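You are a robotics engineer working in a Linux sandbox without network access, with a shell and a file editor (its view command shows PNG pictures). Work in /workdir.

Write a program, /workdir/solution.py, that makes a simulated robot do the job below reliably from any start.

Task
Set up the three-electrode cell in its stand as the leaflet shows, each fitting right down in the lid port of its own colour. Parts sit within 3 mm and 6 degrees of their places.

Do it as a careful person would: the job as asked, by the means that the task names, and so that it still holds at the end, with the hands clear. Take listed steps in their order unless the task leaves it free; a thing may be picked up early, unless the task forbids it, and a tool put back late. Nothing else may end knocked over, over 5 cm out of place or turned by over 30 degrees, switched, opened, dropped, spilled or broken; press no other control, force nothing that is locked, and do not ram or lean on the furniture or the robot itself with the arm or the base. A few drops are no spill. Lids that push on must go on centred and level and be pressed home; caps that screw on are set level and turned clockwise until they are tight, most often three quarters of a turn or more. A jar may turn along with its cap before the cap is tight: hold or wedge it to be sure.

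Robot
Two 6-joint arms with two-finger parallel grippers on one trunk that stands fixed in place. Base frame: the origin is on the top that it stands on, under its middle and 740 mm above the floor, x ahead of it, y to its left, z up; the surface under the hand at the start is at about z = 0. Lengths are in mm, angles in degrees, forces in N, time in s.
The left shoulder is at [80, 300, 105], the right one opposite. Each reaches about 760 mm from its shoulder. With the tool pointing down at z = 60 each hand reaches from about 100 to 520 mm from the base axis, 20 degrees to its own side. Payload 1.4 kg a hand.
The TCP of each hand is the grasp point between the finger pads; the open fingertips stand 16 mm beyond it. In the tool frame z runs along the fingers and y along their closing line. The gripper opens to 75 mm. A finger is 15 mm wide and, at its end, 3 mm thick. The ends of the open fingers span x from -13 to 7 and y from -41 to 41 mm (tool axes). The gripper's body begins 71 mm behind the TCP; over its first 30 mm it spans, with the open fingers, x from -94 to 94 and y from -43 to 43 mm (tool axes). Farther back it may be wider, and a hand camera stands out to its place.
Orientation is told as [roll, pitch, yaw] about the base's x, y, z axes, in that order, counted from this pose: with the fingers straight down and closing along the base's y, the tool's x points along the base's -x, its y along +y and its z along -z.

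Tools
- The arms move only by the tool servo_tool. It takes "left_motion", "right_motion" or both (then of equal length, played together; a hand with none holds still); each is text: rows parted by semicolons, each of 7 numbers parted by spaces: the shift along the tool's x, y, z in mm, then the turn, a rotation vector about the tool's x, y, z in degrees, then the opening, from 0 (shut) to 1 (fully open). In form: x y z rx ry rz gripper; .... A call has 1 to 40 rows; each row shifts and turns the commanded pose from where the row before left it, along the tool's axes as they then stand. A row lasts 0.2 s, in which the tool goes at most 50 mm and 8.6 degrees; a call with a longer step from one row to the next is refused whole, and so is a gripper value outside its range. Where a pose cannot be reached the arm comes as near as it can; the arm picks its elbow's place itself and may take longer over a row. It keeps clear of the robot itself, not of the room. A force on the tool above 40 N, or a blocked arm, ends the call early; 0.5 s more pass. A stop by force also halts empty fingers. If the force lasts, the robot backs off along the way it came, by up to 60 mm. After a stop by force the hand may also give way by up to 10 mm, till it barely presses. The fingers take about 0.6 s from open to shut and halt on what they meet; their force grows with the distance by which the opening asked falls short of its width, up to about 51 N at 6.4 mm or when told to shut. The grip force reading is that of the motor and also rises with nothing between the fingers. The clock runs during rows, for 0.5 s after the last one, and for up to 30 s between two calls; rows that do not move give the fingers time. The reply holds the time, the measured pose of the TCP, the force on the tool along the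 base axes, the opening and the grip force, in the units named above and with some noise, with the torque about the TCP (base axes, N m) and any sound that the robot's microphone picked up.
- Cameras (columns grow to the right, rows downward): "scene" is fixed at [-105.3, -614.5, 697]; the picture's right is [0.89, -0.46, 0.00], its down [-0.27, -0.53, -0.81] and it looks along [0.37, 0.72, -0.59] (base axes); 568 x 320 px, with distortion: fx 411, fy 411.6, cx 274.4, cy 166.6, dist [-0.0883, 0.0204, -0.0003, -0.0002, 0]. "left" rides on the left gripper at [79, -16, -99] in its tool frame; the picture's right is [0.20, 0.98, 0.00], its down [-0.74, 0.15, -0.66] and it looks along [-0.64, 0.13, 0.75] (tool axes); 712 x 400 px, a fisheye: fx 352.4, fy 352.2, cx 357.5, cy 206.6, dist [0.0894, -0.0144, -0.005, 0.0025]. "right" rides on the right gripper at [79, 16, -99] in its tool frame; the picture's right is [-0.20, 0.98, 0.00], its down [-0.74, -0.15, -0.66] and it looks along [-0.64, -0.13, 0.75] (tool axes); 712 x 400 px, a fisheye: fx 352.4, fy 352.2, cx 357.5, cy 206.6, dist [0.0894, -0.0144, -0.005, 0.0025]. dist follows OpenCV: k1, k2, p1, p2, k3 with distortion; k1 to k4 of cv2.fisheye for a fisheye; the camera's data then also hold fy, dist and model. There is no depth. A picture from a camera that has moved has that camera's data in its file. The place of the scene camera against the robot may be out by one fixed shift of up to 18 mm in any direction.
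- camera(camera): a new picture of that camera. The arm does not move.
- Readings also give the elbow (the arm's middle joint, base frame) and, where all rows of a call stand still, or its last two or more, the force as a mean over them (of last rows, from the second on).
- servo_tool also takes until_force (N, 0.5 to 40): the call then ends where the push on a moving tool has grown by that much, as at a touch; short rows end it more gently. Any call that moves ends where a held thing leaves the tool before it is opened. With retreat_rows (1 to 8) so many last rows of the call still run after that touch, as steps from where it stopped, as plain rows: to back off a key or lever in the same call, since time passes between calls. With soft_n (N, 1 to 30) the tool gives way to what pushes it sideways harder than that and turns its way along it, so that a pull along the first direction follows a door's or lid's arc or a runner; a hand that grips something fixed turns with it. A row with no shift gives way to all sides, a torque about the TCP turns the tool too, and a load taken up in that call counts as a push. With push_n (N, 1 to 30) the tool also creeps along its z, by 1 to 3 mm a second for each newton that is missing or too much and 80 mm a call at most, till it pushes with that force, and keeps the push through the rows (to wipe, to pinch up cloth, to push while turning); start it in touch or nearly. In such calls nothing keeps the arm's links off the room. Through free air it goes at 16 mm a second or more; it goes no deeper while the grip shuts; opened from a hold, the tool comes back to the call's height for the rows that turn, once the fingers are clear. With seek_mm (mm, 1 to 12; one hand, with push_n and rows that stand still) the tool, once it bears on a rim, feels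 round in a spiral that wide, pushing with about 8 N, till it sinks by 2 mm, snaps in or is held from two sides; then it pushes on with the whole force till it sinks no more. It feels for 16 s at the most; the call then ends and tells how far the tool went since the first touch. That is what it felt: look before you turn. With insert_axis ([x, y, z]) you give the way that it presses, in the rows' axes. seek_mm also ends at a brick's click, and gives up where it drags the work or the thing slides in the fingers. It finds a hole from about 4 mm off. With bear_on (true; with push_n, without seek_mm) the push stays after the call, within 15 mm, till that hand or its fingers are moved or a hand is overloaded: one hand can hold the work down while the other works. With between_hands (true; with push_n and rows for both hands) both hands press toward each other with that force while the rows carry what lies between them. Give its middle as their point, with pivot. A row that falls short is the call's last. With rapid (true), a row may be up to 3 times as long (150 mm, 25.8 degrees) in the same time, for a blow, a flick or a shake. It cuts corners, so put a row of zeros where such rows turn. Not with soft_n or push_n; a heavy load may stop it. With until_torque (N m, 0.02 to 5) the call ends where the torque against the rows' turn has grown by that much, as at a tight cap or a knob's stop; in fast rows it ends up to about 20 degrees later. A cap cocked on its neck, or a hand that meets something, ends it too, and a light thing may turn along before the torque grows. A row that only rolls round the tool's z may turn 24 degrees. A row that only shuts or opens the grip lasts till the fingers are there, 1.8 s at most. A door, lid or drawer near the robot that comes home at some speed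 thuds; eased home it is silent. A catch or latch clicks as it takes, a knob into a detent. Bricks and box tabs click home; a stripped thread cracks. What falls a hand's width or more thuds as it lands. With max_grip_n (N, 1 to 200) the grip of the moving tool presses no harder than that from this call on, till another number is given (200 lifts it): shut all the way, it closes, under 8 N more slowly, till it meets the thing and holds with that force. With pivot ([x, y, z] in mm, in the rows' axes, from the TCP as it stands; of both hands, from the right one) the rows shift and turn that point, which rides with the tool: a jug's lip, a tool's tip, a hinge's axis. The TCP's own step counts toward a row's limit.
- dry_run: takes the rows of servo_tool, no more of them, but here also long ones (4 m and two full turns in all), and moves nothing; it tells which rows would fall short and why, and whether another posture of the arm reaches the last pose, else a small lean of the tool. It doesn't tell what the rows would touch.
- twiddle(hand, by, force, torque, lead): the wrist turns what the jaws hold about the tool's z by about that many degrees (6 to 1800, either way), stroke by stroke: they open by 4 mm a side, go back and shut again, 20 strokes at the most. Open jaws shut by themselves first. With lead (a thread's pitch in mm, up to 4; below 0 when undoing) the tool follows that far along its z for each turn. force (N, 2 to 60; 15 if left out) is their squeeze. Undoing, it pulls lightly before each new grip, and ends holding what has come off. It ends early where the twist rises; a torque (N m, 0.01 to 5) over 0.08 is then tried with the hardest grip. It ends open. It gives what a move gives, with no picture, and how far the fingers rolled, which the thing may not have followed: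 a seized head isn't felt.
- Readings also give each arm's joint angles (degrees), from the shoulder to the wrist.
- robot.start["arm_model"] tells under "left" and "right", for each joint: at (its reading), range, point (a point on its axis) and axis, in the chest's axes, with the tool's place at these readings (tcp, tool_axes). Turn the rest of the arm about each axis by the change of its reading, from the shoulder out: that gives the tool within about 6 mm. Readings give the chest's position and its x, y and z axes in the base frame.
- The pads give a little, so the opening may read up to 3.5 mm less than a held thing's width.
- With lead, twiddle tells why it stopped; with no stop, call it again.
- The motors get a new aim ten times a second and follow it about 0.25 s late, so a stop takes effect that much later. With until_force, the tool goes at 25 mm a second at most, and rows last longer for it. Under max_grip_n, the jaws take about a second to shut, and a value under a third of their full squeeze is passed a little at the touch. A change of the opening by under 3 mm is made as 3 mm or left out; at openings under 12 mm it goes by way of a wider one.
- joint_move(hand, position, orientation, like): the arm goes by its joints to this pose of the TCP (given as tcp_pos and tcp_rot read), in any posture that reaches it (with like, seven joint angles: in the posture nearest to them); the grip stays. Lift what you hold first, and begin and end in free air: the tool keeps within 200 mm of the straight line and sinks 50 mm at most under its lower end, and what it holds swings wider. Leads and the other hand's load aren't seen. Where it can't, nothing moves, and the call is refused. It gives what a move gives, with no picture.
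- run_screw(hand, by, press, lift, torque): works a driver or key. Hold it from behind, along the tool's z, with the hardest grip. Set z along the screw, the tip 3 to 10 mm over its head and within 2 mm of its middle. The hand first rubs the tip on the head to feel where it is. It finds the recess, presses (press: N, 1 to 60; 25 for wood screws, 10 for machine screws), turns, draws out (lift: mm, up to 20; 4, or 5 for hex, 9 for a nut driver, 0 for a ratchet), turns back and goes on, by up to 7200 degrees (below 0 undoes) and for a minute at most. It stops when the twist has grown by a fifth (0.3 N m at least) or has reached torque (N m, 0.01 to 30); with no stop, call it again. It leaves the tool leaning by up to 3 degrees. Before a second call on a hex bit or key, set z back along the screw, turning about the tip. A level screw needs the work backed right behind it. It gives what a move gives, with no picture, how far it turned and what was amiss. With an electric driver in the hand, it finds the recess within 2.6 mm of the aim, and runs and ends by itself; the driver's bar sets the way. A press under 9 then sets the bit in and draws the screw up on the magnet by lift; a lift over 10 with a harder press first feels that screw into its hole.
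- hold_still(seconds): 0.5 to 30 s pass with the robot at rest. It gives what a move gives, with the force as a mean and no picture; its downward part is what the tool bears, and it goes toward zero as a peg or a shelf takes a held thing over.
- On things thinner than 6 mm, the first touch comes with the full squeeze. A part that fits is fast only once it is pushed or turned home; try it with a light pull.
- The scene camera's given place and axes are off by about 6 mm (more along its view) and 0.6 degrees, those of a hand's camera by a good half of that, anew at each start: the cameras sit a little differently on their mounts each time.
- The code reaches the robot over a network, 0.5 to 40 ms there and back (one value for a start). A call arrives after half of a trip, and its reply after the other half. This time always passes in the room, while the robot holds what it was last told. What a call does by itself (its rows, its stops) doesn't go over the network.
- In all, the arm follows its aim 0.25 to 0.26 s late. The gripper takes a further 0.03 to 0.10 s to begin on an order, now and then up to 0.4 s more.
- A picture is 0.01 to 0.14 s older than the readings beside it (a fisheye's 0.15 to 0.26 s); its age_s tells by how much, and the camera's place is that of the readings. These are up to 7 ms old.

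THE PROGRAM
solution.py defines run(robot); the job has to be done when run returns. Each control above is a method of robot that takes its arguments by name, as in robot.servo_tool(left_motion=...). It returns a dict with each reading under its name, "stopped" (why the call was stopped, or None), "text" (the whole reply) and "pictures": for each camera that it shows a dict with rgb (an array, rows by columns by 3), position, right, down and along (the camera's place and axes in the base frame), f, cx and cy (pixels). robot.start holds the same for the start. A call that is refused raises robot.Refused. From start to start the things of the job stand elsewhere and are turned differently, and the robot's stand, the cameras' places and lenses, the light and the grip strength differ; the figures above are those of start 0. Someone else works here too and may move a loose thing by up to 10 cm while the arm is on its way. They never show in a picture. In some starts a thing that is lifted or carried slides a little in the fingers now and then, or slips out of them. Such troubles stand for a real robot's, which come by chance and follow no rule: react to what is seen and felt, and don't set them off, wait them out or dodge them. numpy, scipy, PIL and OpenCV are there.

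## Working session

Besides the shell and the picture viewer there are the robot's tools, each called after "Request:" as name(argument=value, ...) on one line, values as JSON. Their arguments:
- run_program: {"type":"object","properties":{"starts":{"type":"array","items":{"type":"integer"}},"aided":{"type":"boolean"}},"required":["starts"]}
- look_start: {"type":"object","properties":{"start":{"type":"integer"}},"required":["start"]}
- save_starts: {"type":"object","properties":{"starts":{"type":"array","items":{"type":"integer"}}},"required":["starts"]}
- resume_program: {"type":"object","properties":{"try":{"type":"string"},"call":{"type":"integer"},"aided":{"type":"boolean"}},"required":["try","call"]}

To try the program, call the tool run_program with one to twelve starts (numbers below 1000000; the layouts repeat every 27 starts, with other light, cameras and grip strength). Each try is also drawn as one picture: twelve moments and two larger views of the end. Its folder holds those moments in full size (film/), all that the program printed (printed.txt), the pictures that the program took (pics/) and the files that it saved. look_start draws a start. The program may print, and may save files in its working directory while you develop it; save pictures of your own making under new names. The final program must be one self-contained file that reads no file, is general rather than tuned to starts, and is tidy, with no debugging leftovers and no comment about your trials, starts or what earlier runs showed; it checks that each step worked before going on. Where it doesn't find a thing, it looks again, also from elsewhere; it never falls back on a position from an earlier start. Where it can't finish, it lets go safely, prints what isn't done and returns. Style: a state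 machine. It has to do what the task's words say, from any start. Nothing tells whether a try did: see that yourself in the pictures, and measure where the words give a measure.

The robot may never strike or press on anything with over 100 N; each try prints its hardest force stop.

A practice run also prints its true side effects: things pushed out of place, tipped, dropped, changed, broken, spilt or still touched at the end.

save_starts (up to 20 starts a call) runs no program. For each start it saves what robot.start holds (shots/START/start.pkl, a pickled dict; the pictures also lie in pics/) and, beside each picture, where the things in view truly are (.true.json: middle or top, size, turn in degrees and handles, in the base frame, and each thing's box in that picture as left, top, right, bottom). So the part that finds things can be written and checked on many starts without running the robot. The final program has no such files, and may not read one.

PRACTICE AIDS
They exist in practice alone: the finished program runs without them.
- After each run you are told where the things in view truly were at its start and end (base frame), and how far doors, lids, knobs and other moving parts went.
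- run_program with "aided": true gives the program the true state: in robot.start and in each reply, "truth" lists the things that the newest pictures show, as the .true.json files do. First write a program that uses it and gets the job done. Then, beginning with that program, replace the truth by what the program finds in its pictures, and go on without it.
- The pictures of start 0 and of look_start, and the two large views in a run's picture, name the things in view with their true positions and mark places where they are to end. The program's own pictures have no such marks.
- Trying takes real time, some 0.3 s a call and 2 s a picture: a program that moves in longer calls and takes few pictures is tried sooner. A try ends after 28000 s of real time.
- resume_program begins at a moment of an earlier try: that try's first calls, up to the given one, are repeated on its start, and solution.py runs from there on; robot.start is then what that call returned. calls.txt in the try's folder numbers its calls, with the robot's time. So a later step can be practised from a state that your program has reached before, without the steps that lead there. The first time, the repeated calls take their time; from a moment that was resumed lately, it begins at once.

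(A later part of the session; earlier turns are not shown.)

```bash
cd /workdir; cat src/40_view.py src/45_shapes.py src/50_fit.py
```

```text
# ---------------------------------------------------------------- pictures

class Lens:
    """The fisheye of a hand camera, and the part of its picture that the own gripper hides."""

    def __init__(self, picture, arm):
        self.f = np.array([picture["f"], picture.get("fy", picture["f"])])
        self.c = np.array([picture["cx"], picture["cy"]])
        self.k = np.array(picture["dist"])
        self.size = np.array(picture["rgb"].shape[1::-1])
        self.hidden = self.gripper_mask(arm.lens_seat(), arm.width)

    def pixel(self, X):
        r = np.hypot(X[..., 0], X[..., 1]) + 1e-9
        t = np.minimum(np.arctan2(r, X[..., 2]), 1.5)
        t2, k = t * t, self.k
        return X[..., :2] * (t * (1 + t2 * (k[0] + t2 * (k[1] + t2 * (k[2] + t2 * k[3])))) / r)[..., None] * self.f + self.c

    def ray(self, uv):
        m = (np.asarray(uv, float) - self.c) / self.f
        d = t = norm(m)[..., None] + 1e-12
        for _ in range(12):
            t2, k = t * t, self.k
            t = d / (1 + t2 * (k[0] + t2 * (k[1] + t2 * (k[2] + t2 * k[3]))))
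        return np.concatenate([m / d * np.sin(t), np.cos(t)], -1)

    def holds(self, uv, border=3):
        return ((uv > border) & (uv < self.size - 1 - border)).all(-1)

    def gripper_mask(self, mount, width):
        mask = np.zeros(self.size[::-1], np.uint8)
        parts = [[(x, side * (width / 2 + y), z) for z, near, far, thick in FINGER[k:k + 2] for x in (near, far) for y in (0, thick)]
                 for side in (-1, 1) for k in range(len(FINGER) - 1)]
        parts += [[(x, y, z) for x, z in ((-80, -58), (12, -58), (12, -90)) for y in (y0, y0 + 20)] for y0 in range(-70, 70, 20)]
        for part in parts:
            cv2.fillConvexPoly(mask, cv2.convexHull(self.pixel(apply(inv(mount), part)).astype(np.int32)), 1)
        return cv2.dilate(mask, np.ones((7, 7), np.uint8)) > 0

    def usable(self, uv):
        ok = self.holds(uv)
        k = np.clip(np.rint(uv).astype(int), 0, self.size - 1)
        return ok & ~self.hidden[k[..., 1], k[..., 0]]

    def shows(self, eye, points, border, reach):
        """Which points a camera at eye has well inside its picture and within reach."""
        X = apply(inv(eye), points)
        uv = self.pixel(X)
        return self.usable(uv) & self.holds(uv, border) & (norm(X) < reach)


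TABLE = np.array([95, 118, 138], np.float32)


class View:
    """A hand camera's picture, its colours set right by the table's."""

    def __init__(self, picture, arm, fingers=False):
        self.lens, self.arm = Lens(picture, arm), arm
        rgb = np.asarray(picture["rgb"], np.float32)
        self.rgb = rgb * TABLE / self.table_colour(rgb, arm.hand() @ arm.lens_seat())
        self.lens.hidden &= not fingers
        self.image = cv2.GaussianBlur(138 * (self.rgb / 138) ** 1.5, (0, 0), 0.6)
        self.slopes = {}

    def table_colour(self, rgb, eye):
        """The commonest bluish colour among the pixels that look onto the table."""
        uv = np.mgrid[4:self.lens.size[0]:8, 4:self.lens.size[1]:8].reshape(2, -1).T
        rays = self.lens.ray(uv) @ eye[:3, :3].T
        foot = eye[:3, 3] - rays * (eye[2, 3] / np.minimum(rays[:, 2:], -1e-3))
        on = (foot[:, 0] > 0) & (foot[:, 0] < 650) & (np.abs(foot[:, 1]) < 700) & ~self.lens.hidden[uv[:, 1], uv[:, 0]]
        colours = rgb[uv[on, 1], uv[on, 0]] + 1
        blue = np.log(colours[:, 2] / colours[:, 0])
        colours = colours[(colours[:, 1] > 35) & (blue < 0.8)]
        if len(colours) < 100:
            return TABLE
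        blue = np.log(colours[:, 2] / colours[:, 0])
        return np.median(colours[blue > np.percentile(blue, 85) - 0.1], 0)

    def slope(self, blur):
        """The colour gradients, along columns and rows, of the picture blurred by so many pixels."""
        if blur not in self.slopes:
            soft = cv2.GaussianBlur(self.rgb, (0, 0), blur)
            slopes = np.stack([cv2.Sobel(soft, cv2.CV_32F, 1 - k, k, scale=blur * 2.5 / 8) for k in (0, 1)], 2)
            slopes[self.lens.hidden] = 0
            slopes[[0, -1]] = slopes[:, [0, -1]] = 0
            self.slopes[blur] = slopes
        return self.slopes[blur]

    @cached_property
    def likeness(self):
        """For each look, how much each pixel has of it, from 0 to 255."""
        def ramp(v, none, full):
            return np.clip((v - none) / (full - none), 0, 1)

        r, g, b = np.log((cv2.GaussianBlur(self.rgb, (0, 0), 0.7) + 4) / (TABLE + 4)).transpose(2, 0, 1)
        bright = (r + g + b) / 3
        maps = {RED: ramp(r - g, 0.4, 0.75), GREEN: ramp(np.minimum(g - b, g - r + 0.15), 0.16, 0.32),
                BLUE: ramp(np.minimum(b - g, b - r - 0.05), 0.06, 0.22), YELLOW: ramp(np.minimum(g - b, r - b - 0.2), 0.25, 0.5),
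                DARK: ramp(bright, 0.05, -0.25) * ramp(b - r, 0, -0.1),
                BARE: ramp(g - b, 0.06, 0.025) * ramp(b - r, -0.2, -0.1) * ramp(b - g, 0.16, 0.08) * ramp(bright, -0.9, -0.6)}
        plain = 1 - np.max([maps[look] for look in (RED, GREEN, BLUE, YELLOW)], 0)
        maps[LIGHT] = plain * ramp(bright, 0.1, 0.35) * ramp(b - r, -0.03, -0.13)
        maps[METAL] = plain * ramp(b - r, -0.08, -0.18) * ramp(bright, -0.5, -0.2)
        maps[GLASS] = plain * ramp(g - b, 0.015, 0.06) * ramp(bright, -0.3, -0.1) * ramp(bright, 0.5, 0.3) * ramp(b - r, -0.32, -0.22)
        return {look: np.uint8(255 * share) for look, share in maps.items()}


# ---------------------------------------------------------------- what the things look like

# How an edge shows: the mix of red, green and blue that is greater on its inner side. LINE is a thin light line, and
# ROD a shaft of any colour that has like edges on both sides. BARE and METAL are looks of areas only.
LIGHT, DARK, RED, GREEN, BLUE, YELLOW, GLASS, LINE, ROD, BARE, METAL = range(11)
MIX = np.array([[0.33, 0.4, 0.27], [-0.33, -0.4, -0.27], [0.6, -0.5, -0.3], [-0.6, 0.7, -0.5], [-0.7, -0.2, 0.6],
                [0.45, 0.3, -0.75], [0.9, 0.9, -0.8], [0.6, 0.8, 0.5], [0, 0, 0]], np.float32)
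ROD_RADIUS, BEVEL = 2.95, 0.2


class Shape:
    """A thing as edge samples to fit, solids that hide them, groups of spots of one look to find it by (tried at
    the yaws), and blocks (middle along y, half length, half width, rounding, top) to keep clear of."""

    def __init__(self):
        self.samples, self.sides, self.tubes, self.boxes = [], [], [], []
        self.spots, self.yaws, self.blocks = [], np.arange(0, 360, 8), []

    def add(self, points, along, out, faces, look, outline):
        """An outline shows where just one of its two faces does, any other edge where both do."""
        n = len(points)
        self.samples.append(np.hstack([np.broadcast_to(v, (n, 3)) for v in (points, along, out, *faces)]
                                      + [np.tile([look, outline], (n, 1))]))

    def ring(self, centre, r, look, n, wall=0, cap=1, outline=False, inward=False):
        """A level circle between a cap that faces up or down and a wall that faces out, in or (0) is not there."""
        a = (np.arange(n) + 0.3) * 2 * np.pi / n
        out = np.c_[np.cos(a), np.sin(a), 0 * a]
        side = wall * out if wall else cap * UP
        self.add(centre + r * out, np.cross(UP, out), side + cap * UP if outline else -out if inward else out,
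                 (side, cap * UP), look, outline)

    def cylinder(self, r, low, high, look, step, rims=(-1, 1), solid=True):
        n = int(np.clip(2 * np.pi * r / step, 10, 72))
        for cap in rims:
            self.ring([0, 0, high - BEVEL if cap > 0 else low + BEVEL], r - BEVEL, look, n, 1, cap, True)
        self.sides += [(r, z, look) for z in np.linspace(low + 1.5, high - 1.5, int((high - low) / step + 0.01))]
        if solid:
            self.tubes.append((r, 0, low, high, look))

    def box(self, low, high, look, step):
        low, high = np.array(low, float), np.array(high, float)
        self.boxes.append((low, high))
        for i in range(3):
            e, f, g = np.roll(np.eye(3), -i, 0)
            t = np.linspace(low[i] + 3, high[i] - 3, int((high[i] - low[i]) / step + 0.01))
            for a, b in ((-1, -1), (-1, 1), (1, -1), (1, 1)):
                at = (low + high) / 2 * (1 - e) + (high - low) / 2 * (a * f + b * g)
                if i < 2:
                    self.add(at + t[:, None] * e, e, a * f + b * g, (a * f, b * g), look, True)

    def edges(self, eye):
        """All samples as (point, tangent, outward, look), and which of them show from eye."""
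        E = np.vstack(self.samples)
        sight = unit(eye - E[:, :3])
        one, two = (E[:, 9:12] * sight).sum(1), (E[:, 12:15] * sight).sum(1)
        shows = np.where(E[:, 16] > 0, (one * two < 0) & (np.minimum(abs(one), abs(two)) > 0.03), (one > 0.1) & (two > 0.1))
        E = E[:, np.r_[:9, 15]]
        if self.sides:
            r, z, look = np.array(self.sides * 2).T
            a = np.arctan2(eye[1], eye[0]) + np.repeat([1, -1], len(self.sides)) * np.arccos(np.minimum(r / (norm(eye[:2]) + 1e-6), 1))
            out = np.c_[np.cos(a), np.sin(a), 0 * a]
            E = np.vstack([E, np.c_[r[:, None] * out + z[:, None] * UP, 0 * out + UP, out, look]])
            shows = np.r_[shows, norm(eye[:2]) > r + 2]
        shows &= ~self.hides(E[:, :3], eye, -0.6, range(GLASS))
        coloured = (E[:, 9] >= RED) & (E[:, 9] <= YELLOW)
        shows &= ~(coloured & self.hides(E[:, :3], E[:, :3] + 30 * unit(E[:, :3] - eye), -0.6, range(RED, GLASS)))
        return E, shows

    def hides(self, points, eye, grow, looks=range(BARE)):
        """Which points lie behind the solids of these looks, grown by so many mm, when seen from eye."""
        d = eye - points + 1e-9
        hidden = np.zeros(len(points), bool)
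        for r, bore, low, high, look in self.tubes:
            if look in looks:
                t = np.sort([(low - grow - points[:, 2]) / d[:, 2], (high + grow - points[:, 2]) / d[:, 2]], 0)
                t0, t1 = np.maximum(t[0], 0), np.minimum(t[1], 1)
                nearest = np.clip(-(points[:, :2] * d[:, :2]).sum(1) / (d[:, :2] ** 2).sum(1), t0, t1)
                off = [norm(points[:, :2] + k[:, None] * d[:, :2]) for k in (nearest, t0, t1)]
                hidden |= (t1 > t0) & (off[0] < r + grow) & (np.maximum(off[1], off[2]) > bore - grow * (bore > 0))
        for low, high in self.boxes if LIGHT in looks else []:
            t = np.sort([(low - grow - points) / d, (high + grow - points) / d], 0)
            hidden |= np.minimum(t[1].min(1), 1) > np.maximum(t[0].max(1), 0)
        return hidden


def circle(r, z, n, at=(0, 0)):
    a = (np.arange(n) + 0.5) * 2 * np.pi / n
    return np.c_[at[0] + r * np.cos(a), at[1] + r * np.sin(a), z + 0 * a]


def mirrored(points):
    return np.unique([(x * i, y * j, z) for x, y, z in points for i in (-1, 1) for j in (-1, 1)], axis=0)


# The fittings in the leaflet's order: their ports on the lid, slots along the rack, heights and lengths below the collar.
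PORTS = dict(black=(0, -17.5), yellow=(0, 17.5), red=(-17.5, 0), blue=(17.5, 0), green=(0, 0))
SLOTS = dict(black=0, yellow=80, red=-80, blue=40, green=-40)
LOOKS = dict(black=DARK, yellow=YELLOW, red=RED, blue=BLUE, green=GREEN)
HEAD_TOP = dict(black=15, yellow=30, red=44, blue=58, green=72)
SHAFT = dict(black=17, yellow=62, red=62, blue=62, green=62)
RACK_TOP, LID_TOP = 78, 20


def stand_shape():
    s = Shape()
    s.ring([0, 0, 35], 36.83, LIGHT, 64, 1, 1, True)
    s.ring([0, 0, 33.4], 29, LIGHT, 64, -1, 1, True)
    s.ring([0, 0, 15.5], 36.83, LIGHT, 64, 1)
    s.ring([0, 0, 15.5], 29, LIGHT, 64, -1, inward=True)
    for screw in mirrored([(58, 43, 15.75)]):
        s.ring(screw, 2.86, LIGHT, 8)
    s.box([-69.8, -54.8, 4.05], [69.8, 54.8, 14.33], DARK, 6)
    s.tubes += [(36.83, 29, 15.5, 33.4, LIGHT), (36.83, 30.6, 15.5, 35, LIGHT)]
    s.spots = [(LIGHT, circle(33, 35, 14)), (DARK, mirrored([(64, 49, 15), (64, 20, 15), (45, 49, 15), (20, 50, 15)])),
               (BARE, mirrored([(80, 45, 5), (80, 15, 5), (60, 65, 5), (25, 65, 5)]))]
    s.blocks = [(0, 70, 55, 0, 16), (0, 0, 0, 37, 35)]
    return s


def lid_shape():
    s = Shape()
    s.cylinder(29.5, 9.4, LID_TOP, LIGHT, 3)
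    s.tubes.append((25.5, 0, 0, 9.4, LIGHT))
    for name, at in PORTS.items():
        s.ring([*at, LID_TOP], 7.93, LOOKS[name], 20)
        s.ring([*at, LID_TOP], 4.46, LOOKS[name], 12, inward=True)
        s.spots.append((LOOKS[name], circle(6, LID_TOP, 5, at)))
    s.spots += [(LIGHT, circle(22, LID_TOP, 4)), (BARE, circle(42, 10, 8))]
    s.blocks = [(0, 0, 0, 29.5, LID_TOP)]
    return s


def cell_shape():
    s = Shape()
    s.cylinder(28.5, 0, 70, GLASS, 3, (-1,), False)
    s.tubes.append((27.5, 26, 1, 68, GLASS))
    s.ring([0, 0, 69.3], 28.3, GLASS, 56)
    s.ring([0, 0, 69.3], 25.9, GLASS, 56, inward=True)
    s.ring([0, 0, 3.7], 25.25, GLASS, 48)
    for z in (29.2, 39.2, 49.2):
        s.ring([0, 0, z], 28.6, LINE, 56, 1)
    s.spots = [(GLASS, circle(20, 4, 10)), (GLASS, circle(22, 40, 8)), (GLASS, circle(26, 69, 10)), (BARE, circle(35, 0, 16))]
    s.blocks, s.yaws = [(0, 0, 0, 28.5, 70)], [0]
    return s


def rack_shape():
    s = Shape()
    s.boxes = np.array([[(-115, -35, 0), (115, 35, 8)], [(-105, -15, 62), (105, 15, RACK_TOP)],
                        [(-105, -15, 0), (-95, 15, 62)], [(95, -15, 0), (105, 15, 62)]], float)
    s.spots = [(METAL, mirrored([(98, 8, RACK_TOP), (60, 8, RACK_TOP), (20, 8, RACK_TOP)])),
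               (BARE, mirrored([(100, 50, 0), (40, 50, 0), (128, 20, 0)]))]
    s.blocks, s.yaws = [(0, 115, 35, 0, 8), (0, 105, 15, 0, RACK_TOP)], np.arange(0, 360, 3)
    return s


def leaflet_shape():
    """Its origin is the middle of its lower edge; the sheet leans back along y."""
    s = Shape()
    s.spots = [(LIGHT, [(x, 6, 10) for x in np.linspace(-160, 160, 9)]),
               (LIGHT, [(x, 0.55 * z, z) for x in (-200, -70, 70, 200) for z in (10, 60, 120, 180)]),
               (DARK, [(x, 0.55 * z, z) for x in (140, 193) for z in (35, 55, 75)]),
               (BARE, [(x, -14, 0) for x in np.linspace(-200, 200, 11)]),
               (BARE, [(x, y, 0) for x in (-226, 226) for y in (-5, 5)])]
    s.blocks = [(97 + 0.27 * z, 230, 97 - 0.27 * z, 5, z + 45) for z in range(0, 265, 45)]
    s.yaws = np.arange(-170, -10, 3)
    return s


def fitting_shape(name):
    """Its origin is under its collar, where it rests on the rack or the lid."""
    s, top, look = Shape(), HEAD_TOP[name], LOOKS[name]
    if name == "black":
        s.cylinder(6, 0, top, DARK, 1.5)
        s.cylinder(3, -SHAFT[name], 0, DARK, 1.5, (-1,))
        s.blocks = [(0, 0, 0, 6, top)]
        return s
    s.cylinder(5.2, 0, 3.5, look, 1.5, (-1,))
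    s.cylinder(4, 3.5, top - 20, look, 2, ())
    s.cylinder(6, top - 20, top, look, 1.5)
    if name == "green":
        s.cylinder(ROD_RADIUS, -SHAFT[name], 0, DARK, 2, (-1,))
    else:
        s.cylinder(ROD_RADIUS, (16 if name == "red" else 2) - SHAFT[name], -2, ROD, 3, (), False)
    s.blocks = [(0, 0, 0, 6, top), (0, 0, 0, 2, top + 8)]
    return s


def fingers_shape(width):
    s = Shape()
    for side in (-1, 1):
        corners = np.array([[-28.5, 0, -14], [-5.5, 0, 16], [6.7, 0, 16], [6.7, 2.8, 16], [7.6, 4.95, 0]])
        corners = (corners + [0, width / 2, 0]) * [1, side, 1]
        outward = [0, -side, 0], [0, -side, 0], [1, 0, 1], [0, side, 0]
        for a, b, n, out in zip(corners, corners[1:], (14, 6, 2, 10), outward):
            s.add(np.linspace(a, b, n + 2)[1:-1], unit(b - a), out, ([1, 0, -1],) * 2, DARK, False)
    return s


SHAPES = dict(stand=stand_shape(), lid=lid_shape(), rack=rack_shape(), **{name: fitting_shape(name) for name in list(PORTS)[::-1]},
              cell=cell_shape(), leaflet=leaflet_shape())


# ---------------------------------------------------------------- fitting a shape to a picture

def trace(view, M, E):
    """Edge samples in the picture: pixels, outward normals, and how the pixels move with a small pose after M."""
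    X = apply(M, E[:, :3])
    uv = view.lens.pixel(X)
    J = np.stack([(view.lens.pixel(X + 0.01 * axis) - uv) / 0.01 for axis in M[:3, :3].T], -1)
    along, out = (np.einsum("nij,nj->ni", J, E[:, k:k + 3]) for k in (3, 6))
    normal = unit(along[:, ::-1] * [1, -1])
    normal *= np.where((normal * out).sum(1) < 0, -1, 1)[:, None]
    return uv, normal, np.concatenate([J, np.cross(E[:, None, :3], J)], -1)


def find_edges(view, uv, normal, looks, reach, gauge):
    """Along each normal, the offset and strength of the likeliest edge within reach pixels; rods are gauge wide."""
    def section(middle):
        at = middle[:, None, None] + s[:, None, None] * normal[:, None, None] + np.linspace(-1, 1, 5)[:, None] * along[:, None, None]
        at = at.reshape(len(uv), -1, 2).astype(np.float32)
        return cv2.remap(view.image, at, None, cv2.INTER_CUBIC, borderMode=cv2.BORDER_REPLICATE).reshape(len(uv), -1, 5, 3).mean(2)

    s = np.arange(-np.ceil(reach.max()) - 2, np.ceil(reach.max()) + 2.1, 0.5)
    along = normal[:, ::-1] * [1, -1] * np.where(looks == ROD, 4, 1.2)[:, None]
    cut = section(uv)
    level = np.einsum("nsc,nc->ns", cut, MIX[looks])
    strength = np.where((looks == LINE)[:, None], level[:, 3:-3] - (level[:, :-6] + level[:, 6:]) / 2, level[:, 2:-4] - level[:, 4:-2])
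    if ROD in looks:
        other = section(uv - gauge[:, None] * normal)
        one, two = cut[:, 2:-4] - cut[:, 4:-2], other[:, 4:-2] - other[:, 2:-4]
        alike = (one * two).sum(-1) / (np.maximum(norm(one), norm(two)) + 1e-6)
        strength = np.where((looks == ROD)[:, None], np.sqrt(np.maximum(alike, 0) * (norm(one) + norm(two))), strength)
    before, here, after = strength[:, :-2], strength[:, 1:-1], strength[:, 2:]
    s = s[4:-4] / reach[:, None]
    merit = np.where((here >= before) & (here > after) & (np.abs(s) <= 1), np.minimum(here, 25) * np.exp(-s * s), 0)
    at = np.arange(len(uv)), merit.argmax(1)
    a, b, c = before[at], here[at], after[at]
    return s[at] * reach + 0.25 * (a - c) / np.minimum(a - 2 * b + c, -1e-6), np.where(merit[at] > 0, b, 0)


def root(S):
    values, vectors = np.linalg.eigh((S + S.T) / 2)
    return vectors * np.sqrt(np.maximum(values, 1e-14))


def rough_fit(view, M, E, spread):
    """The small pose after M, within the covariance spread, that best lays the samples on edges of their look."""
    E = E[E[:, 9] < LINE]
    E = E[::len(E) // 120 + 1]
    uv, normal, J = trace(view, M, E)
    L, looks = root(spread), E[:, 9].astype(int)
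    moves = (J @ L).reshape(-1, 6) / np.sqrt(len(E))
    _, sizes, ways = np.linalg.svd(moves, full_matrices=False)
    weight = (normal[:, :, None] * -MIX[looks][:, None]).reshape(-1, 6).astype(np.float32)
    typical = np.where(looks == GLASS, 8, 25)
    best, width = np.zeros((1, 6)), np.full(6, 1.3)
    for blur in (6, 3, 3, 1.5, 1.5, 1):
        if blur > 1.5 and sizes[0] * width[0] < blur:
            continue
        n = 2500 if len(best) == 1 and sizes[0] > 4 else 700
        z = np.vstack([best, best[RNG.integers(0, len(best), n)] + RNG.normal(0, 1, (n, 6)) * width @ ways])
        at = np.clip(np.rint(uv + np.einsum("nij,kj->kni", J @ L, z)).astype(int), 0, view.lens.size - 1)
        slope = np.einsum("kni,ni->kn", view.slope(blur).reshape(-1, 6)[at[..., 1] * view.lens.size[0] + at[..., 0]], weight)
        score = np.tanh(slope / typical).mean(1) - 0.004 * (z * z).sum(1)
        best = z[np.argsort(-score)[:12]]
        width = np.minimum(0.6, 0.45 * blur / (sizes + 1e-9))
    return L @ best[0]


class Fit:
    """A shape's pose in the camera's frame, fitted to the edges from a guess with the covariance spread.

    support is the share of the samples in sight that lie on an edge; information and pull give the cost
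    of a further small pose d as d.information.d / 2 - pull.d, from the edges alone.
    """

    def __init__(self, view, shape, guess, spread, in_sight=None):
        self.view, self.shape, self.in_sight = view, shape, in_sight
        self.M, self.support, self.surprise = guess, 0.0, np.inf
        E = self.samples()
        self.count = (E[:, 9] < LINE).sum()
        if self.count < 12:
            return
        d = rough_fit(view, guess, E, spread)
        prior = np.eye(6 + len(MIX)) / 0.25 ** 2
        prior[:6, :6] = np.linalg.inv(spread + np.diag([1e-4] * 3 + [1e-9] * 3))
        for reach in (4, 3, 2.5, 2, 1.5):
            self.M = guess @ small(d)
            if reach in (4, 2.5):
                E = self.samples()
            if (E[:, 9] < LINE).sum() < 8:
                return
            uv, normal, J = trace(view, self.M, E)
            looks = E[:, 9].astype(int)
            J = np.einsum("ni,nij->nj", normal, J)
            gauge = 2 * ROD_RADIUS * (J[:, :3] * E[:, 6:9]).sum(1)
            offset, strength = find_edges(view, uv, normal, looks, np.where(looks == ROD, 1.5, 1) * reach, gauge)
            # Blur makes all edges of one look seem a little swollen or shrunk; that is fitted along with the pose.
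            J = np.c_[J, np.eye(len(MIX))[looks]]
            step, far = np.zeros(len(prior)), np.r_[d, np.zeros(len(MIX))]
            variance = 0.25 ** 2 + (2.0 / (strength + 1e-3)) ** 2
            for _ in range(3):
                miss = offset - J @ step
                weight = (strength > 2) / variance / (1 + miss ** 2 / (variance + (0.25 * reach) ** 2)) ** 2
                weight *= min(1, 50 / len(E))
                A = J.T @ (J * weight[:, None])
                step += np.linalg.solve(A + prior, J.T @ (weight * miss) - prior @ (far + step))
            d = unsmall(small(d) @ small(step[:6]))
        self.M, miss = guess @ small(d), offset - J @ step
        self.information = A[:6, :6] - A[:6, 6:] @ np.linalg.solve(A[6:, 6:] + prior[6:, 6:], A[6:, :6])
        self.pull = J[:, :6].T @ (weight * miss)
        self.good = (np.abs(miss) < 0.9) & (strength > np.where(looks < GLASS, 6, 3))
        self.support = self.good[looks != ROD].mean()
        self.surprise = d @ prior[:6, :6] @ d
        self.E, self.found, self.normal, self.weight, self.miss, self.strength = E, uv + offset[:, None] * normal, normal, weight, miss, strength #DEV

    def samples(self):
        E, shows = self.shape.edges(inv(self.M)[:3, 3])
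        X = apply(self.M, E[:, :3])
        facing = shows.sum()
        shows &= self.view.lens.usable(self.view.lens.pixel(X))
        if self.in_sight:
            shows[shows] = self.in_sight(X[shows])
        self.share = shows.sum() / max(facing, 1)
        self.index = np.flatnonzero(shows) #DEV
        return E[shows]


def candidates(views, spots, yaws, low, high, step, unseen=0.15):
    """Upright poses on the table between two corners where the spots have their looks, as (score, pose), best first.
    Each view is a lens, its pose, its likenesses and its hidden pixels; a spot that none shows scores as unseen."""
    rim = int(max(norm(np.array(points)[:, :2]).max() for _, points in spots) / step) + 2
    size = ((np.array(high) - low) / step).astype(int) + 1
    grid = low + step * np.mgrid[-rim:size[0] + rim, -rim:size[1] + rim].transpose(1, 2, 0)
    planes = {}
    for look, z in {(look, p[2]) for look, points in spots for p in points}:
        total, weights = 1e-3 * unseen, 1e-3
        for lens, eye, maps, hidden in views:
            X = apply(inv(eye), np.dstack([grid, np.full(grid.shape[:2], z)]))
            uv = lens.pixel(X).astype(np.float32)
            weight = cv2.remap(np.float32(~hidden), uv, None, cv2.INTER_NEAREST) * np.float32(400 / norm(X)) ** 2
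            total, weights = total + weight / 255 * cv2.remap(maps[look], uv, None, cv2.INTER_LINEAR), weights + weight
        planes[look, z] = total / weights
    best, best_yaw = np.zeros(size, np.float32), np.zeros(size)
    for yaw in yaws:
        score = 1
        for look, points in spots:
            cells = np.rint(apply(turn(2, yaw * RAD), points)[:, :2] / step).astype(int) + rim
            hits = sum(planes[look, p[2]][i:i + size[0], j:j + size[1]] for p, (i, j) in zip(points, cells))
            score = score * (hits / len(points) + 0.03)
        best_yaw[score > best] = yaw * RAD
        best = np.maximum(best, score)
    peaks = np.argwhere((best == cv2.dilate(best, np.ones((11, 11)))) & (best > 0.25 ** len(spots)))
    peaks = sorted(map(tuple, peaks), key=lambda k: -best[k])[:5]
    return [(best[k] ** (1 / len(spots)), upright(*(low + step * np.array(k)), 0, best_yaw[k])) for k in peaks]
```

```bash
cd /workdir; cat src/55_model.py src/60_eyes.py
```

```text
# ---------------------------------------------------------------- where everything is

class Thing:
    """A part of the job. Its pose is kept relative to its parent: the table (None), another thing or an arm."""

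    def __init__(self, name, slot):
        self.name, self.shape, self.slot = name, SHAPES[name], slot
        self.parent, self.local = None, None
        self.lost = True

    def root(self):
        """The thing at the bottom of the pile that this one belongs to."""
        return self.parent.root() if isinstance(self.parent, Thing) else self

    def placed(self):
        return not self.lost and not self.root().lost


class Model:
    """A Kalman filter over the errors of both arms and the poses of all things."""

    def __init__(self, arms):
        n = len(ERROR_MEAN)
        self.arms = arms
        self.things = {name: Thing(name, slice(2 * n + 6 * k, 2 * n + 6 * k + 6)) for k, name in enumerate(SHAPES)}
        self.x = np.r_[ERROR_MEAN, ERROR_MEAN, np.zeros(6 * len(SHAPES))]
        self.P = np.diag(np.r_[ERROR_SIGMA, ERROR_SIGMA, np.zeros(6 * len(SHAPES))] ** 2)
        self.last = {arm: arm.q for arm in arms}
        for k, arm in enumerate(arms):
            arm.slot = slice(k * n, k * n + n)
            arm.error = self.x[arm.slot]
            self.update(lambda x: self.pose(arm, x), arm.tcp, np.diag([3.5 ** -2] * 3 + [0] * 3))

    def pose(self, node, x=None):
        x = self.x if x is None else x
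        if node is None:
            return np.eye(4)
        if isinstance(node, Arm):
            return node.true_frames(node.q, x[..., node.slot])[-1]
        return self.pose(node.parent, x) @ node.local @ small(x[..., node.slot])

    def eye(self, arm, x=None):
        return self.pose(arm, x) @ arm.lens_seat(None if x is None else x[..., arm.slot])

    def linearise(self, predict, M, x):
        d = unsmall(inv(M) @ predict(x + np.vstack([0 * x, 1e-5 * np.eye(len(x))])))
        return d[0], (d[1:] - d[0]).T / 1e-5

    def expect(self, predict):
        """A pose that follows from the state, and its covariance."""
        M = predict(self.x)
        H = self.linearise(predict, M, self.x)[1]
        return M, H @ self.P @ H.T

    def update(self, predict, M, information, pull=np.zeros(6)):
        """Takes in that the pose predict(state) was measured as M."""
        damp = np.linalg.inv(np.eye(6) + information * (0.08 * UNITS) ** 2)
        information, pull, x = damp @ information, damp @ pull, self.x
        for _ in range(3):
            d, H = self.linearise(predict, M, x)
            gain = self.P @ H.T @ np.linalg.inv(np.eye(6) + information @ H @ self.P @ H.T)
            x = self.x + gain @ (pull - information @ (d + H @ (self.x - x)))
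        self.x[:] = x
        self.P -= gain @ information @ H @ self.P
        self.P = (self.P + self.P.T) / 2

    def age(self):
        """Lets the unexplained rest of each arm's error fade with the way that the arm has come."""
        for arm in self.arms:
            if self.last[arm] is not arm.q:
                keep = np.exp(-(effort(arm.q - self.last[arm]) / RAD + 2) / 45)
                k = arm.slot.start + np.r_[REST, STRAY]
                self.x[k] *= keep
                self.P[k] *= keep
                self.P[:, k] *= keep
                self.P[k, k] += (1 - keep ** 2) * ERROR_SIGMA[np.r_[REST, STRAY]] ** 2
                self.last[arm] = arm.q

    def put(self, thing, parent, local, spread):
        """Forgets all about a thing's pose and starts from this one."""
        thing.parent, thing.local, thing.lost = parent, local, False
        self.x[thing.slot] = self.P[thing.slot] = self.P[:, thing.slot] = 0
        self.loosen(thing, spread)

    def loosen(self, thing, spread):
        self.P[thing.slot, thing.slot] += spread

    def slack(self, thing):
        """How far a thing may slide unnoticed on the table, in its seat or in the fingers."""
        if isinstance(thing.parent, Arm):
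            return spread_about(inv(thing.local), np.array([2, 0.2, 3, 0.4, 5, 0.4])) + doubt(0, 0, 2, 0, 0, 2)
        return NUDGED if thing.parent is None else doubt(0.4, 0.4, 0.2, 1, 1, 4 * (thing.name == "lid"))

    def children(self, parent):
        return [name for name, thing in self.things.items() if thing.parent is parent and not thing.lost]

    def blocks(self, things):
        """Blocks (x, y, yaw, half length, half width, rounding, top) around those things that stand somewhere."""
        blocks = []
        for thing in things:
            if thing.local is not None and thing.root().local is not None and thing.root().parent is None:
                M = self.pose(thing)
                for y, a, b, r, top in thing.shape.blocks:
                    x, y, z = apply(M, [(0, y, top)])[0]
                    blocks.append((x, y, yaw_of(M), a, b, r, z))
        return blocks

    def save(self):
        return self.x.copy(), self.P.copy(), [(t, t.parent, t.local, t.lost) for t in self.things.values()]

    def restore(self, saved):
        self.x[:], self.P[:] = saved[:2]
        for thing, *state in saved[2]:
            thing.parent, thing.local, thing.lost = state


# ---------------------------------------------------------------- looking

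def doubt(*sigma):
    """The covariance of a small pose with these deviations in mm and degrees."""
    return np.diag(np.square(sigma * UNITS))


ON_TABLE = doubt(100, 100, 0.1, 0.03, 0.03, 10)
IN_HOLE = doubt(0.3, 0.3, 0.15, 0.5, 0.5, 0.01)
NUDGED = doubt(4, 4, 0, 0, 0, 4)
SPOTTED = doubt(5, 5, 0, 0, 0, 2.5)
BLUR = doubt(0.25, 0.25, 0.25, 0.1, 0.1, 0.1)
BENCH = np.array([[0, -680], [680, 680]])
FOUND = dict(stand=0.6, lid=0.45, cell=0.55, rack=0.6)
SUPPORT = dict(stand=0.55, lid=0.6, cell=0.45, black=0.58, yellow=0.55, red=0.6, blue=0.6, green=0.62)


class Eyes:
    """Takes pictures and keeps the model up to date with what they show."""

    def __init__(self, robot, model):
        self.robot, self.model, self.things = robot, model, model.things
        self.label, self.leaflet_score, self.album = 0.0, 0.0, []
        self.spots = np.mgrid[60:620:40, -640:641:40, 20:21].reshape(3, -1).T.astype(float)
        self.unseen = {name: np.ones(len(self.spots)) for name in FOUND}
        for arm in model.arms:
            self.seat_camera(View(robot.start["pictures"][arm.side], arm, fingers=True))
            self.find_leaflet(View(robot.start["pictures"][arm.side], arm))

    def seat_camera(self, view):
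        """Finds where the camera sits on the hand from the fingers that it sees."""
        def fingers(x):
            return inv(view.arm.lens_seat(x[..., view.arm.slot]))

        fit = Fit(view, fingers_shape(view.arm.width), *self.model.expect(fingers))
        if fit.support > 0.6:
            self.model.update(fingers, fit.M, fit.information, fit.pull)

    def oriented(self, arm):
        """Whether the arm's camera knows which way is up."""
        spread = self.model.expect(lambda x: inv(self.model.eye(arm, x)))[1]
        return spread[3, 3] + spread[4, 4] < (1.3 * RAD) ** 2

    def look(self, arm):
        """Takes a picture. Returns, for the things that should show in it, whether they did."""
        self.model.age()
        view = View(self.robot.camera(camera=arm.side)["pictures"][arm.side], arm)
        seen = {}
        for name in ("stand", "lid", "rack", "cell", *PORTS):
            thing = self.things[name]
            if name not in ("stand", "lid") and not self.oriented(arm):
                break
            if name not in seen and not thing.lost:
                seen.update(self.track(view, thing))
            if name in FOUND and thing.parent is None and (thing.lost or seen.get(name) is False):
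                seen.update(self.find(view, thing))
        if self.oriented(arm):
            covered = view.lens.shows(self.model.eye(arm), self.spots, 35, 560)
            for weights in self.unseen.values():
                weights[covered] *= 0.15
        if len(self.album) < 10:
            self.find_leaflet(view)
        return seen

    def find_leaflet(self, view):
        """Places the leaflet by this picture and all before it together, for each one shows only a part of it."""
        leaflet, views = self.things["leaflet"], []
        self.album.append((view.arm, view.arm.q, view.lens, {look: view.likeness[look] for look, _ in leaflet.shape.spots}))
        blocks = self.model.blocks([thing for thing in self.things.values() if thing is not leaflet])
        for arm, q, lens, maps in self.album:
            if self.oriented(arm):
                eye, hidden = arm.hand(q) @ arm.lens_seat(), np.uint8(lens.hidden)
                for x, y, yaw, a, b, r, top in blocks:
                    X = apply(inv(eye) @ upright(x, y, 0, yaw), mirrored([(a + r, b + r, 0), (a + r, b + r, top)]))
                    if X[:, 2].min() > 0:
                        cv2.fillConvexPoly(hidden, cv2.convexHull(np.int32(lens.pixel(X))), 1)
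                views.append((lens, eye, maps, hidden > 0))
        found = views and candidates(views, leaflet.shape.spots, leaflet.shape.yaws, (250, -680), (580, 680), 8, 0.5)
        if found and found[0][0] > 0.7:
            self.leaflet_score = found[0][0]
            self.model.put(leaflet, None, found[0][1], NUDGED)

    def unhidden(self, eyes, points, but):
        """Which points no thing hides from their eyes."""
        free = np.ones(len(points), bool)
        for other in self.things.values():
            if other is not but and other.placed():
                M = inv(self.model.pose(other))
                free &= ~other.shape.hides(apply(M, points), apply(M, eyes), 0.3)
        return free

    def free_sight(self, arm, eye, points, but):
        """Which points are hidden from an arm's camera at eye neither by a thing nor by an arm."""
        free = self.unhidden(eye[None], points, but)
        for each in self.model.arms:
            free &= ~each.hides(each.q, points, eye[None], each is not arm)
        return free

    def fit(self, view, thing, M, spread):
        eye = self.model.eye(view.arm)
        fit = Fit(view, thing.shape, M, spread + BLUR, lambda X: self.free_sight(view.arm, eye[:3, 3], apply(eye, X), thing))
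        fit.shows = fit.count >= 18 and (thing.name in PORTS or fit.share > 0.25)
        fit.holds = fit.shows and fit.support > SUPPORT[thing.name] and fit.surprise < 30
        return fit

    def sighting(self, view, thing):
        return lambda x: inv(self.model.eye(view.arm, x)) @ self.model.pose(thing, x)

    def take_in(self, view, thing, fit):
        self.model.update(self.sighting(view, thing), fit.M, fit.information, fit.pull)
        if thing.name == "stand":
            self.read_label(view, fit.M)
        return {thing.name: True}

    def track(self, view, thing):
        """Looks for a thing where it should be, and if it is not there, as far off as it may have slid."""
        if not thing.placed():
            return {}
        if thing.name == "rack":
            seen = {}
            for name in sorted(self.model.children(thing), key=SUPPORT.get, reverse=True):
                seen.update(self.track(view, self.things[name]))
            return {**seen, "rack": sum(seen.values()) >= len(seen) / 2} if seen else {}
        M, spread = self.model.expect(self.sighting(view, thing))
        if norm(M[:3, 3]) > (800 if thing.name == "stand" else 480):
            return {}
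        fit = self.fit(view, thing, M, spread)
        if fit.shows and not fit.holds:
            slack = self.model.slack(thing)
            loose = self.fit(view, thing, M, spread + slack)
            if loose.holds and (fit.surprise > 20 or loose.support > fit.support + 0.18):
                self.model.loosen(thing, slack)
                fit = loose
            fit.holds = loose.holds
        if fit.holds:
            return self.take_in(view, thing, fit)
        return {thing.name: False} if fit.count >= 30 and (thing.name in PORTS or fit.share > 0.5) else {}

    def find(self, view, thing):
        """Looks for a thing that stands on the table: all over it, or around the place that it has left."""
        model, name, eye = self.model, thing.name, self.model.eye(view.arm)
        was = model.pose(thing) if thing.local is not None else None
        region = BENCH if thing.lost else was[:2, 3] + [[-140], [140]]
        spots = thing.shape.spots + [(LOOKS[n], [(SLOTS[n], 0, RACK_TOP + k * HEAD_TOP[n]) for k in (0.3, 0.6, 0.85)])
                                     for n in model.children(thing) if name == "rack"]
        for score, W in candidates([(view.lens, eye, view.likeness, view.lens.hidden)], spots, thing.shape.yaws, *region, 3):
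            if score < FOUND[name] or self.crowded(thing, W):
                continue
            if name == "stand" and was is not None and abs(wrap(yaw_of(W) - yaw_of(was))) > np.pi / 2:
                W = W @ turn(2, np.pi)
            if name in SUPPORT:
                fit = self.fit_afresh(view, thing, W)
                if fit.holds:
                    if thing.lost or not self.agrees(view, thing, fit):
                        self.model.put(thing, None, W, ON_TABLE)
                    return self.take_in(view, thing, fit)
                continue
            saved = model.save()
            model.put(thing, None, W, ON_TABLE)
            model.update(self.sighting(view, thing), inv(eye) @ W, np.linalg.pinv(SPOTTED))
            seen = self.track(view, thing)
            if seen.get(name):
                return seen
            model.restore(saved)
        return {}

    def fit_afresh(self, view, thing, W):
        """Fits a thing that was spotted at W: its bearing is known then, its distance and lean hardly."""
        M, spread = self.model.expect(lambda x: inv(self.model.eye(view.arm, x)) @ W)
        sight = unit(inv(M)[:3, 3])
        bearing = np.zeros((6, 6))
        bearing[:3, :3] = (np.eye(3) - np.outer(sight, sight)) / 4 ** 2
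        spread = np.linalg.inv(np.linalg.inv(spread + ON_TABLE) + bearing)
        fit = self.fit(view, thing, M, spread)
        fit = self.fit(view, thing, fit.M, spread / 4) if fit.support > 0.25 and fit.surprise < 30 else fit
        fit.holds &= fit.share > 0.5 and fit.count > 60
        return fit

    def agrees(self, view, thing, fit):
        M, spread = self.model.expect(self.sighting(view, thing))
        d = unsmall(inv(M) @ fit.M)
        return d @ np.linalg.solve(np.eye(6) + fit.information @ (spread + BLUR), fit.information @ d) < 25

    def crowded(self, thing, W):
        """Whether another known thing already stands at W."""
        blocks = self.model.blocks([t for t in self.things.values() if t.root() is not thing and t.name != "leaflet"])
        return block_gaps(blocks, W[:3, 3]) < 15

    def read_label(self, view, M):
        """Weighs up whether the stand's label is on the long side towards its -y (above 0) or on the other."""
        eye = inv(M)[:3, 3]
        side = np.sign(eye[1])
        points = np.array([(x, 55 * side, z) for x in np.r_[-30:31:2, -62:-44:2, 46:63:2] for z in (7, 8.5, 10)])
        uv, pose = view.lens.pixel(apply(M, points)), self.model.pose(self.things["stand"])
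        tall = norm(uv[0] - uv[2]) / 3
        if abs(eye[1]) > 120 and tall > 0.45 and view.lens.usable(uv).all():
            if self.free_sight(view.arm, apply(pose, [eye])[0], apply(pose, points), self.things["stand"]).all():
                level = cv2.remap(view.rgb, uv[None].astype(np.float32), None, cv2.INTER_LINEAR)[0].mean(1)
                lettering = level[:93].mean() - level[93:].mean()
                self.label -= side * tall * np.clip(lettering - 8, -8, 8)
```

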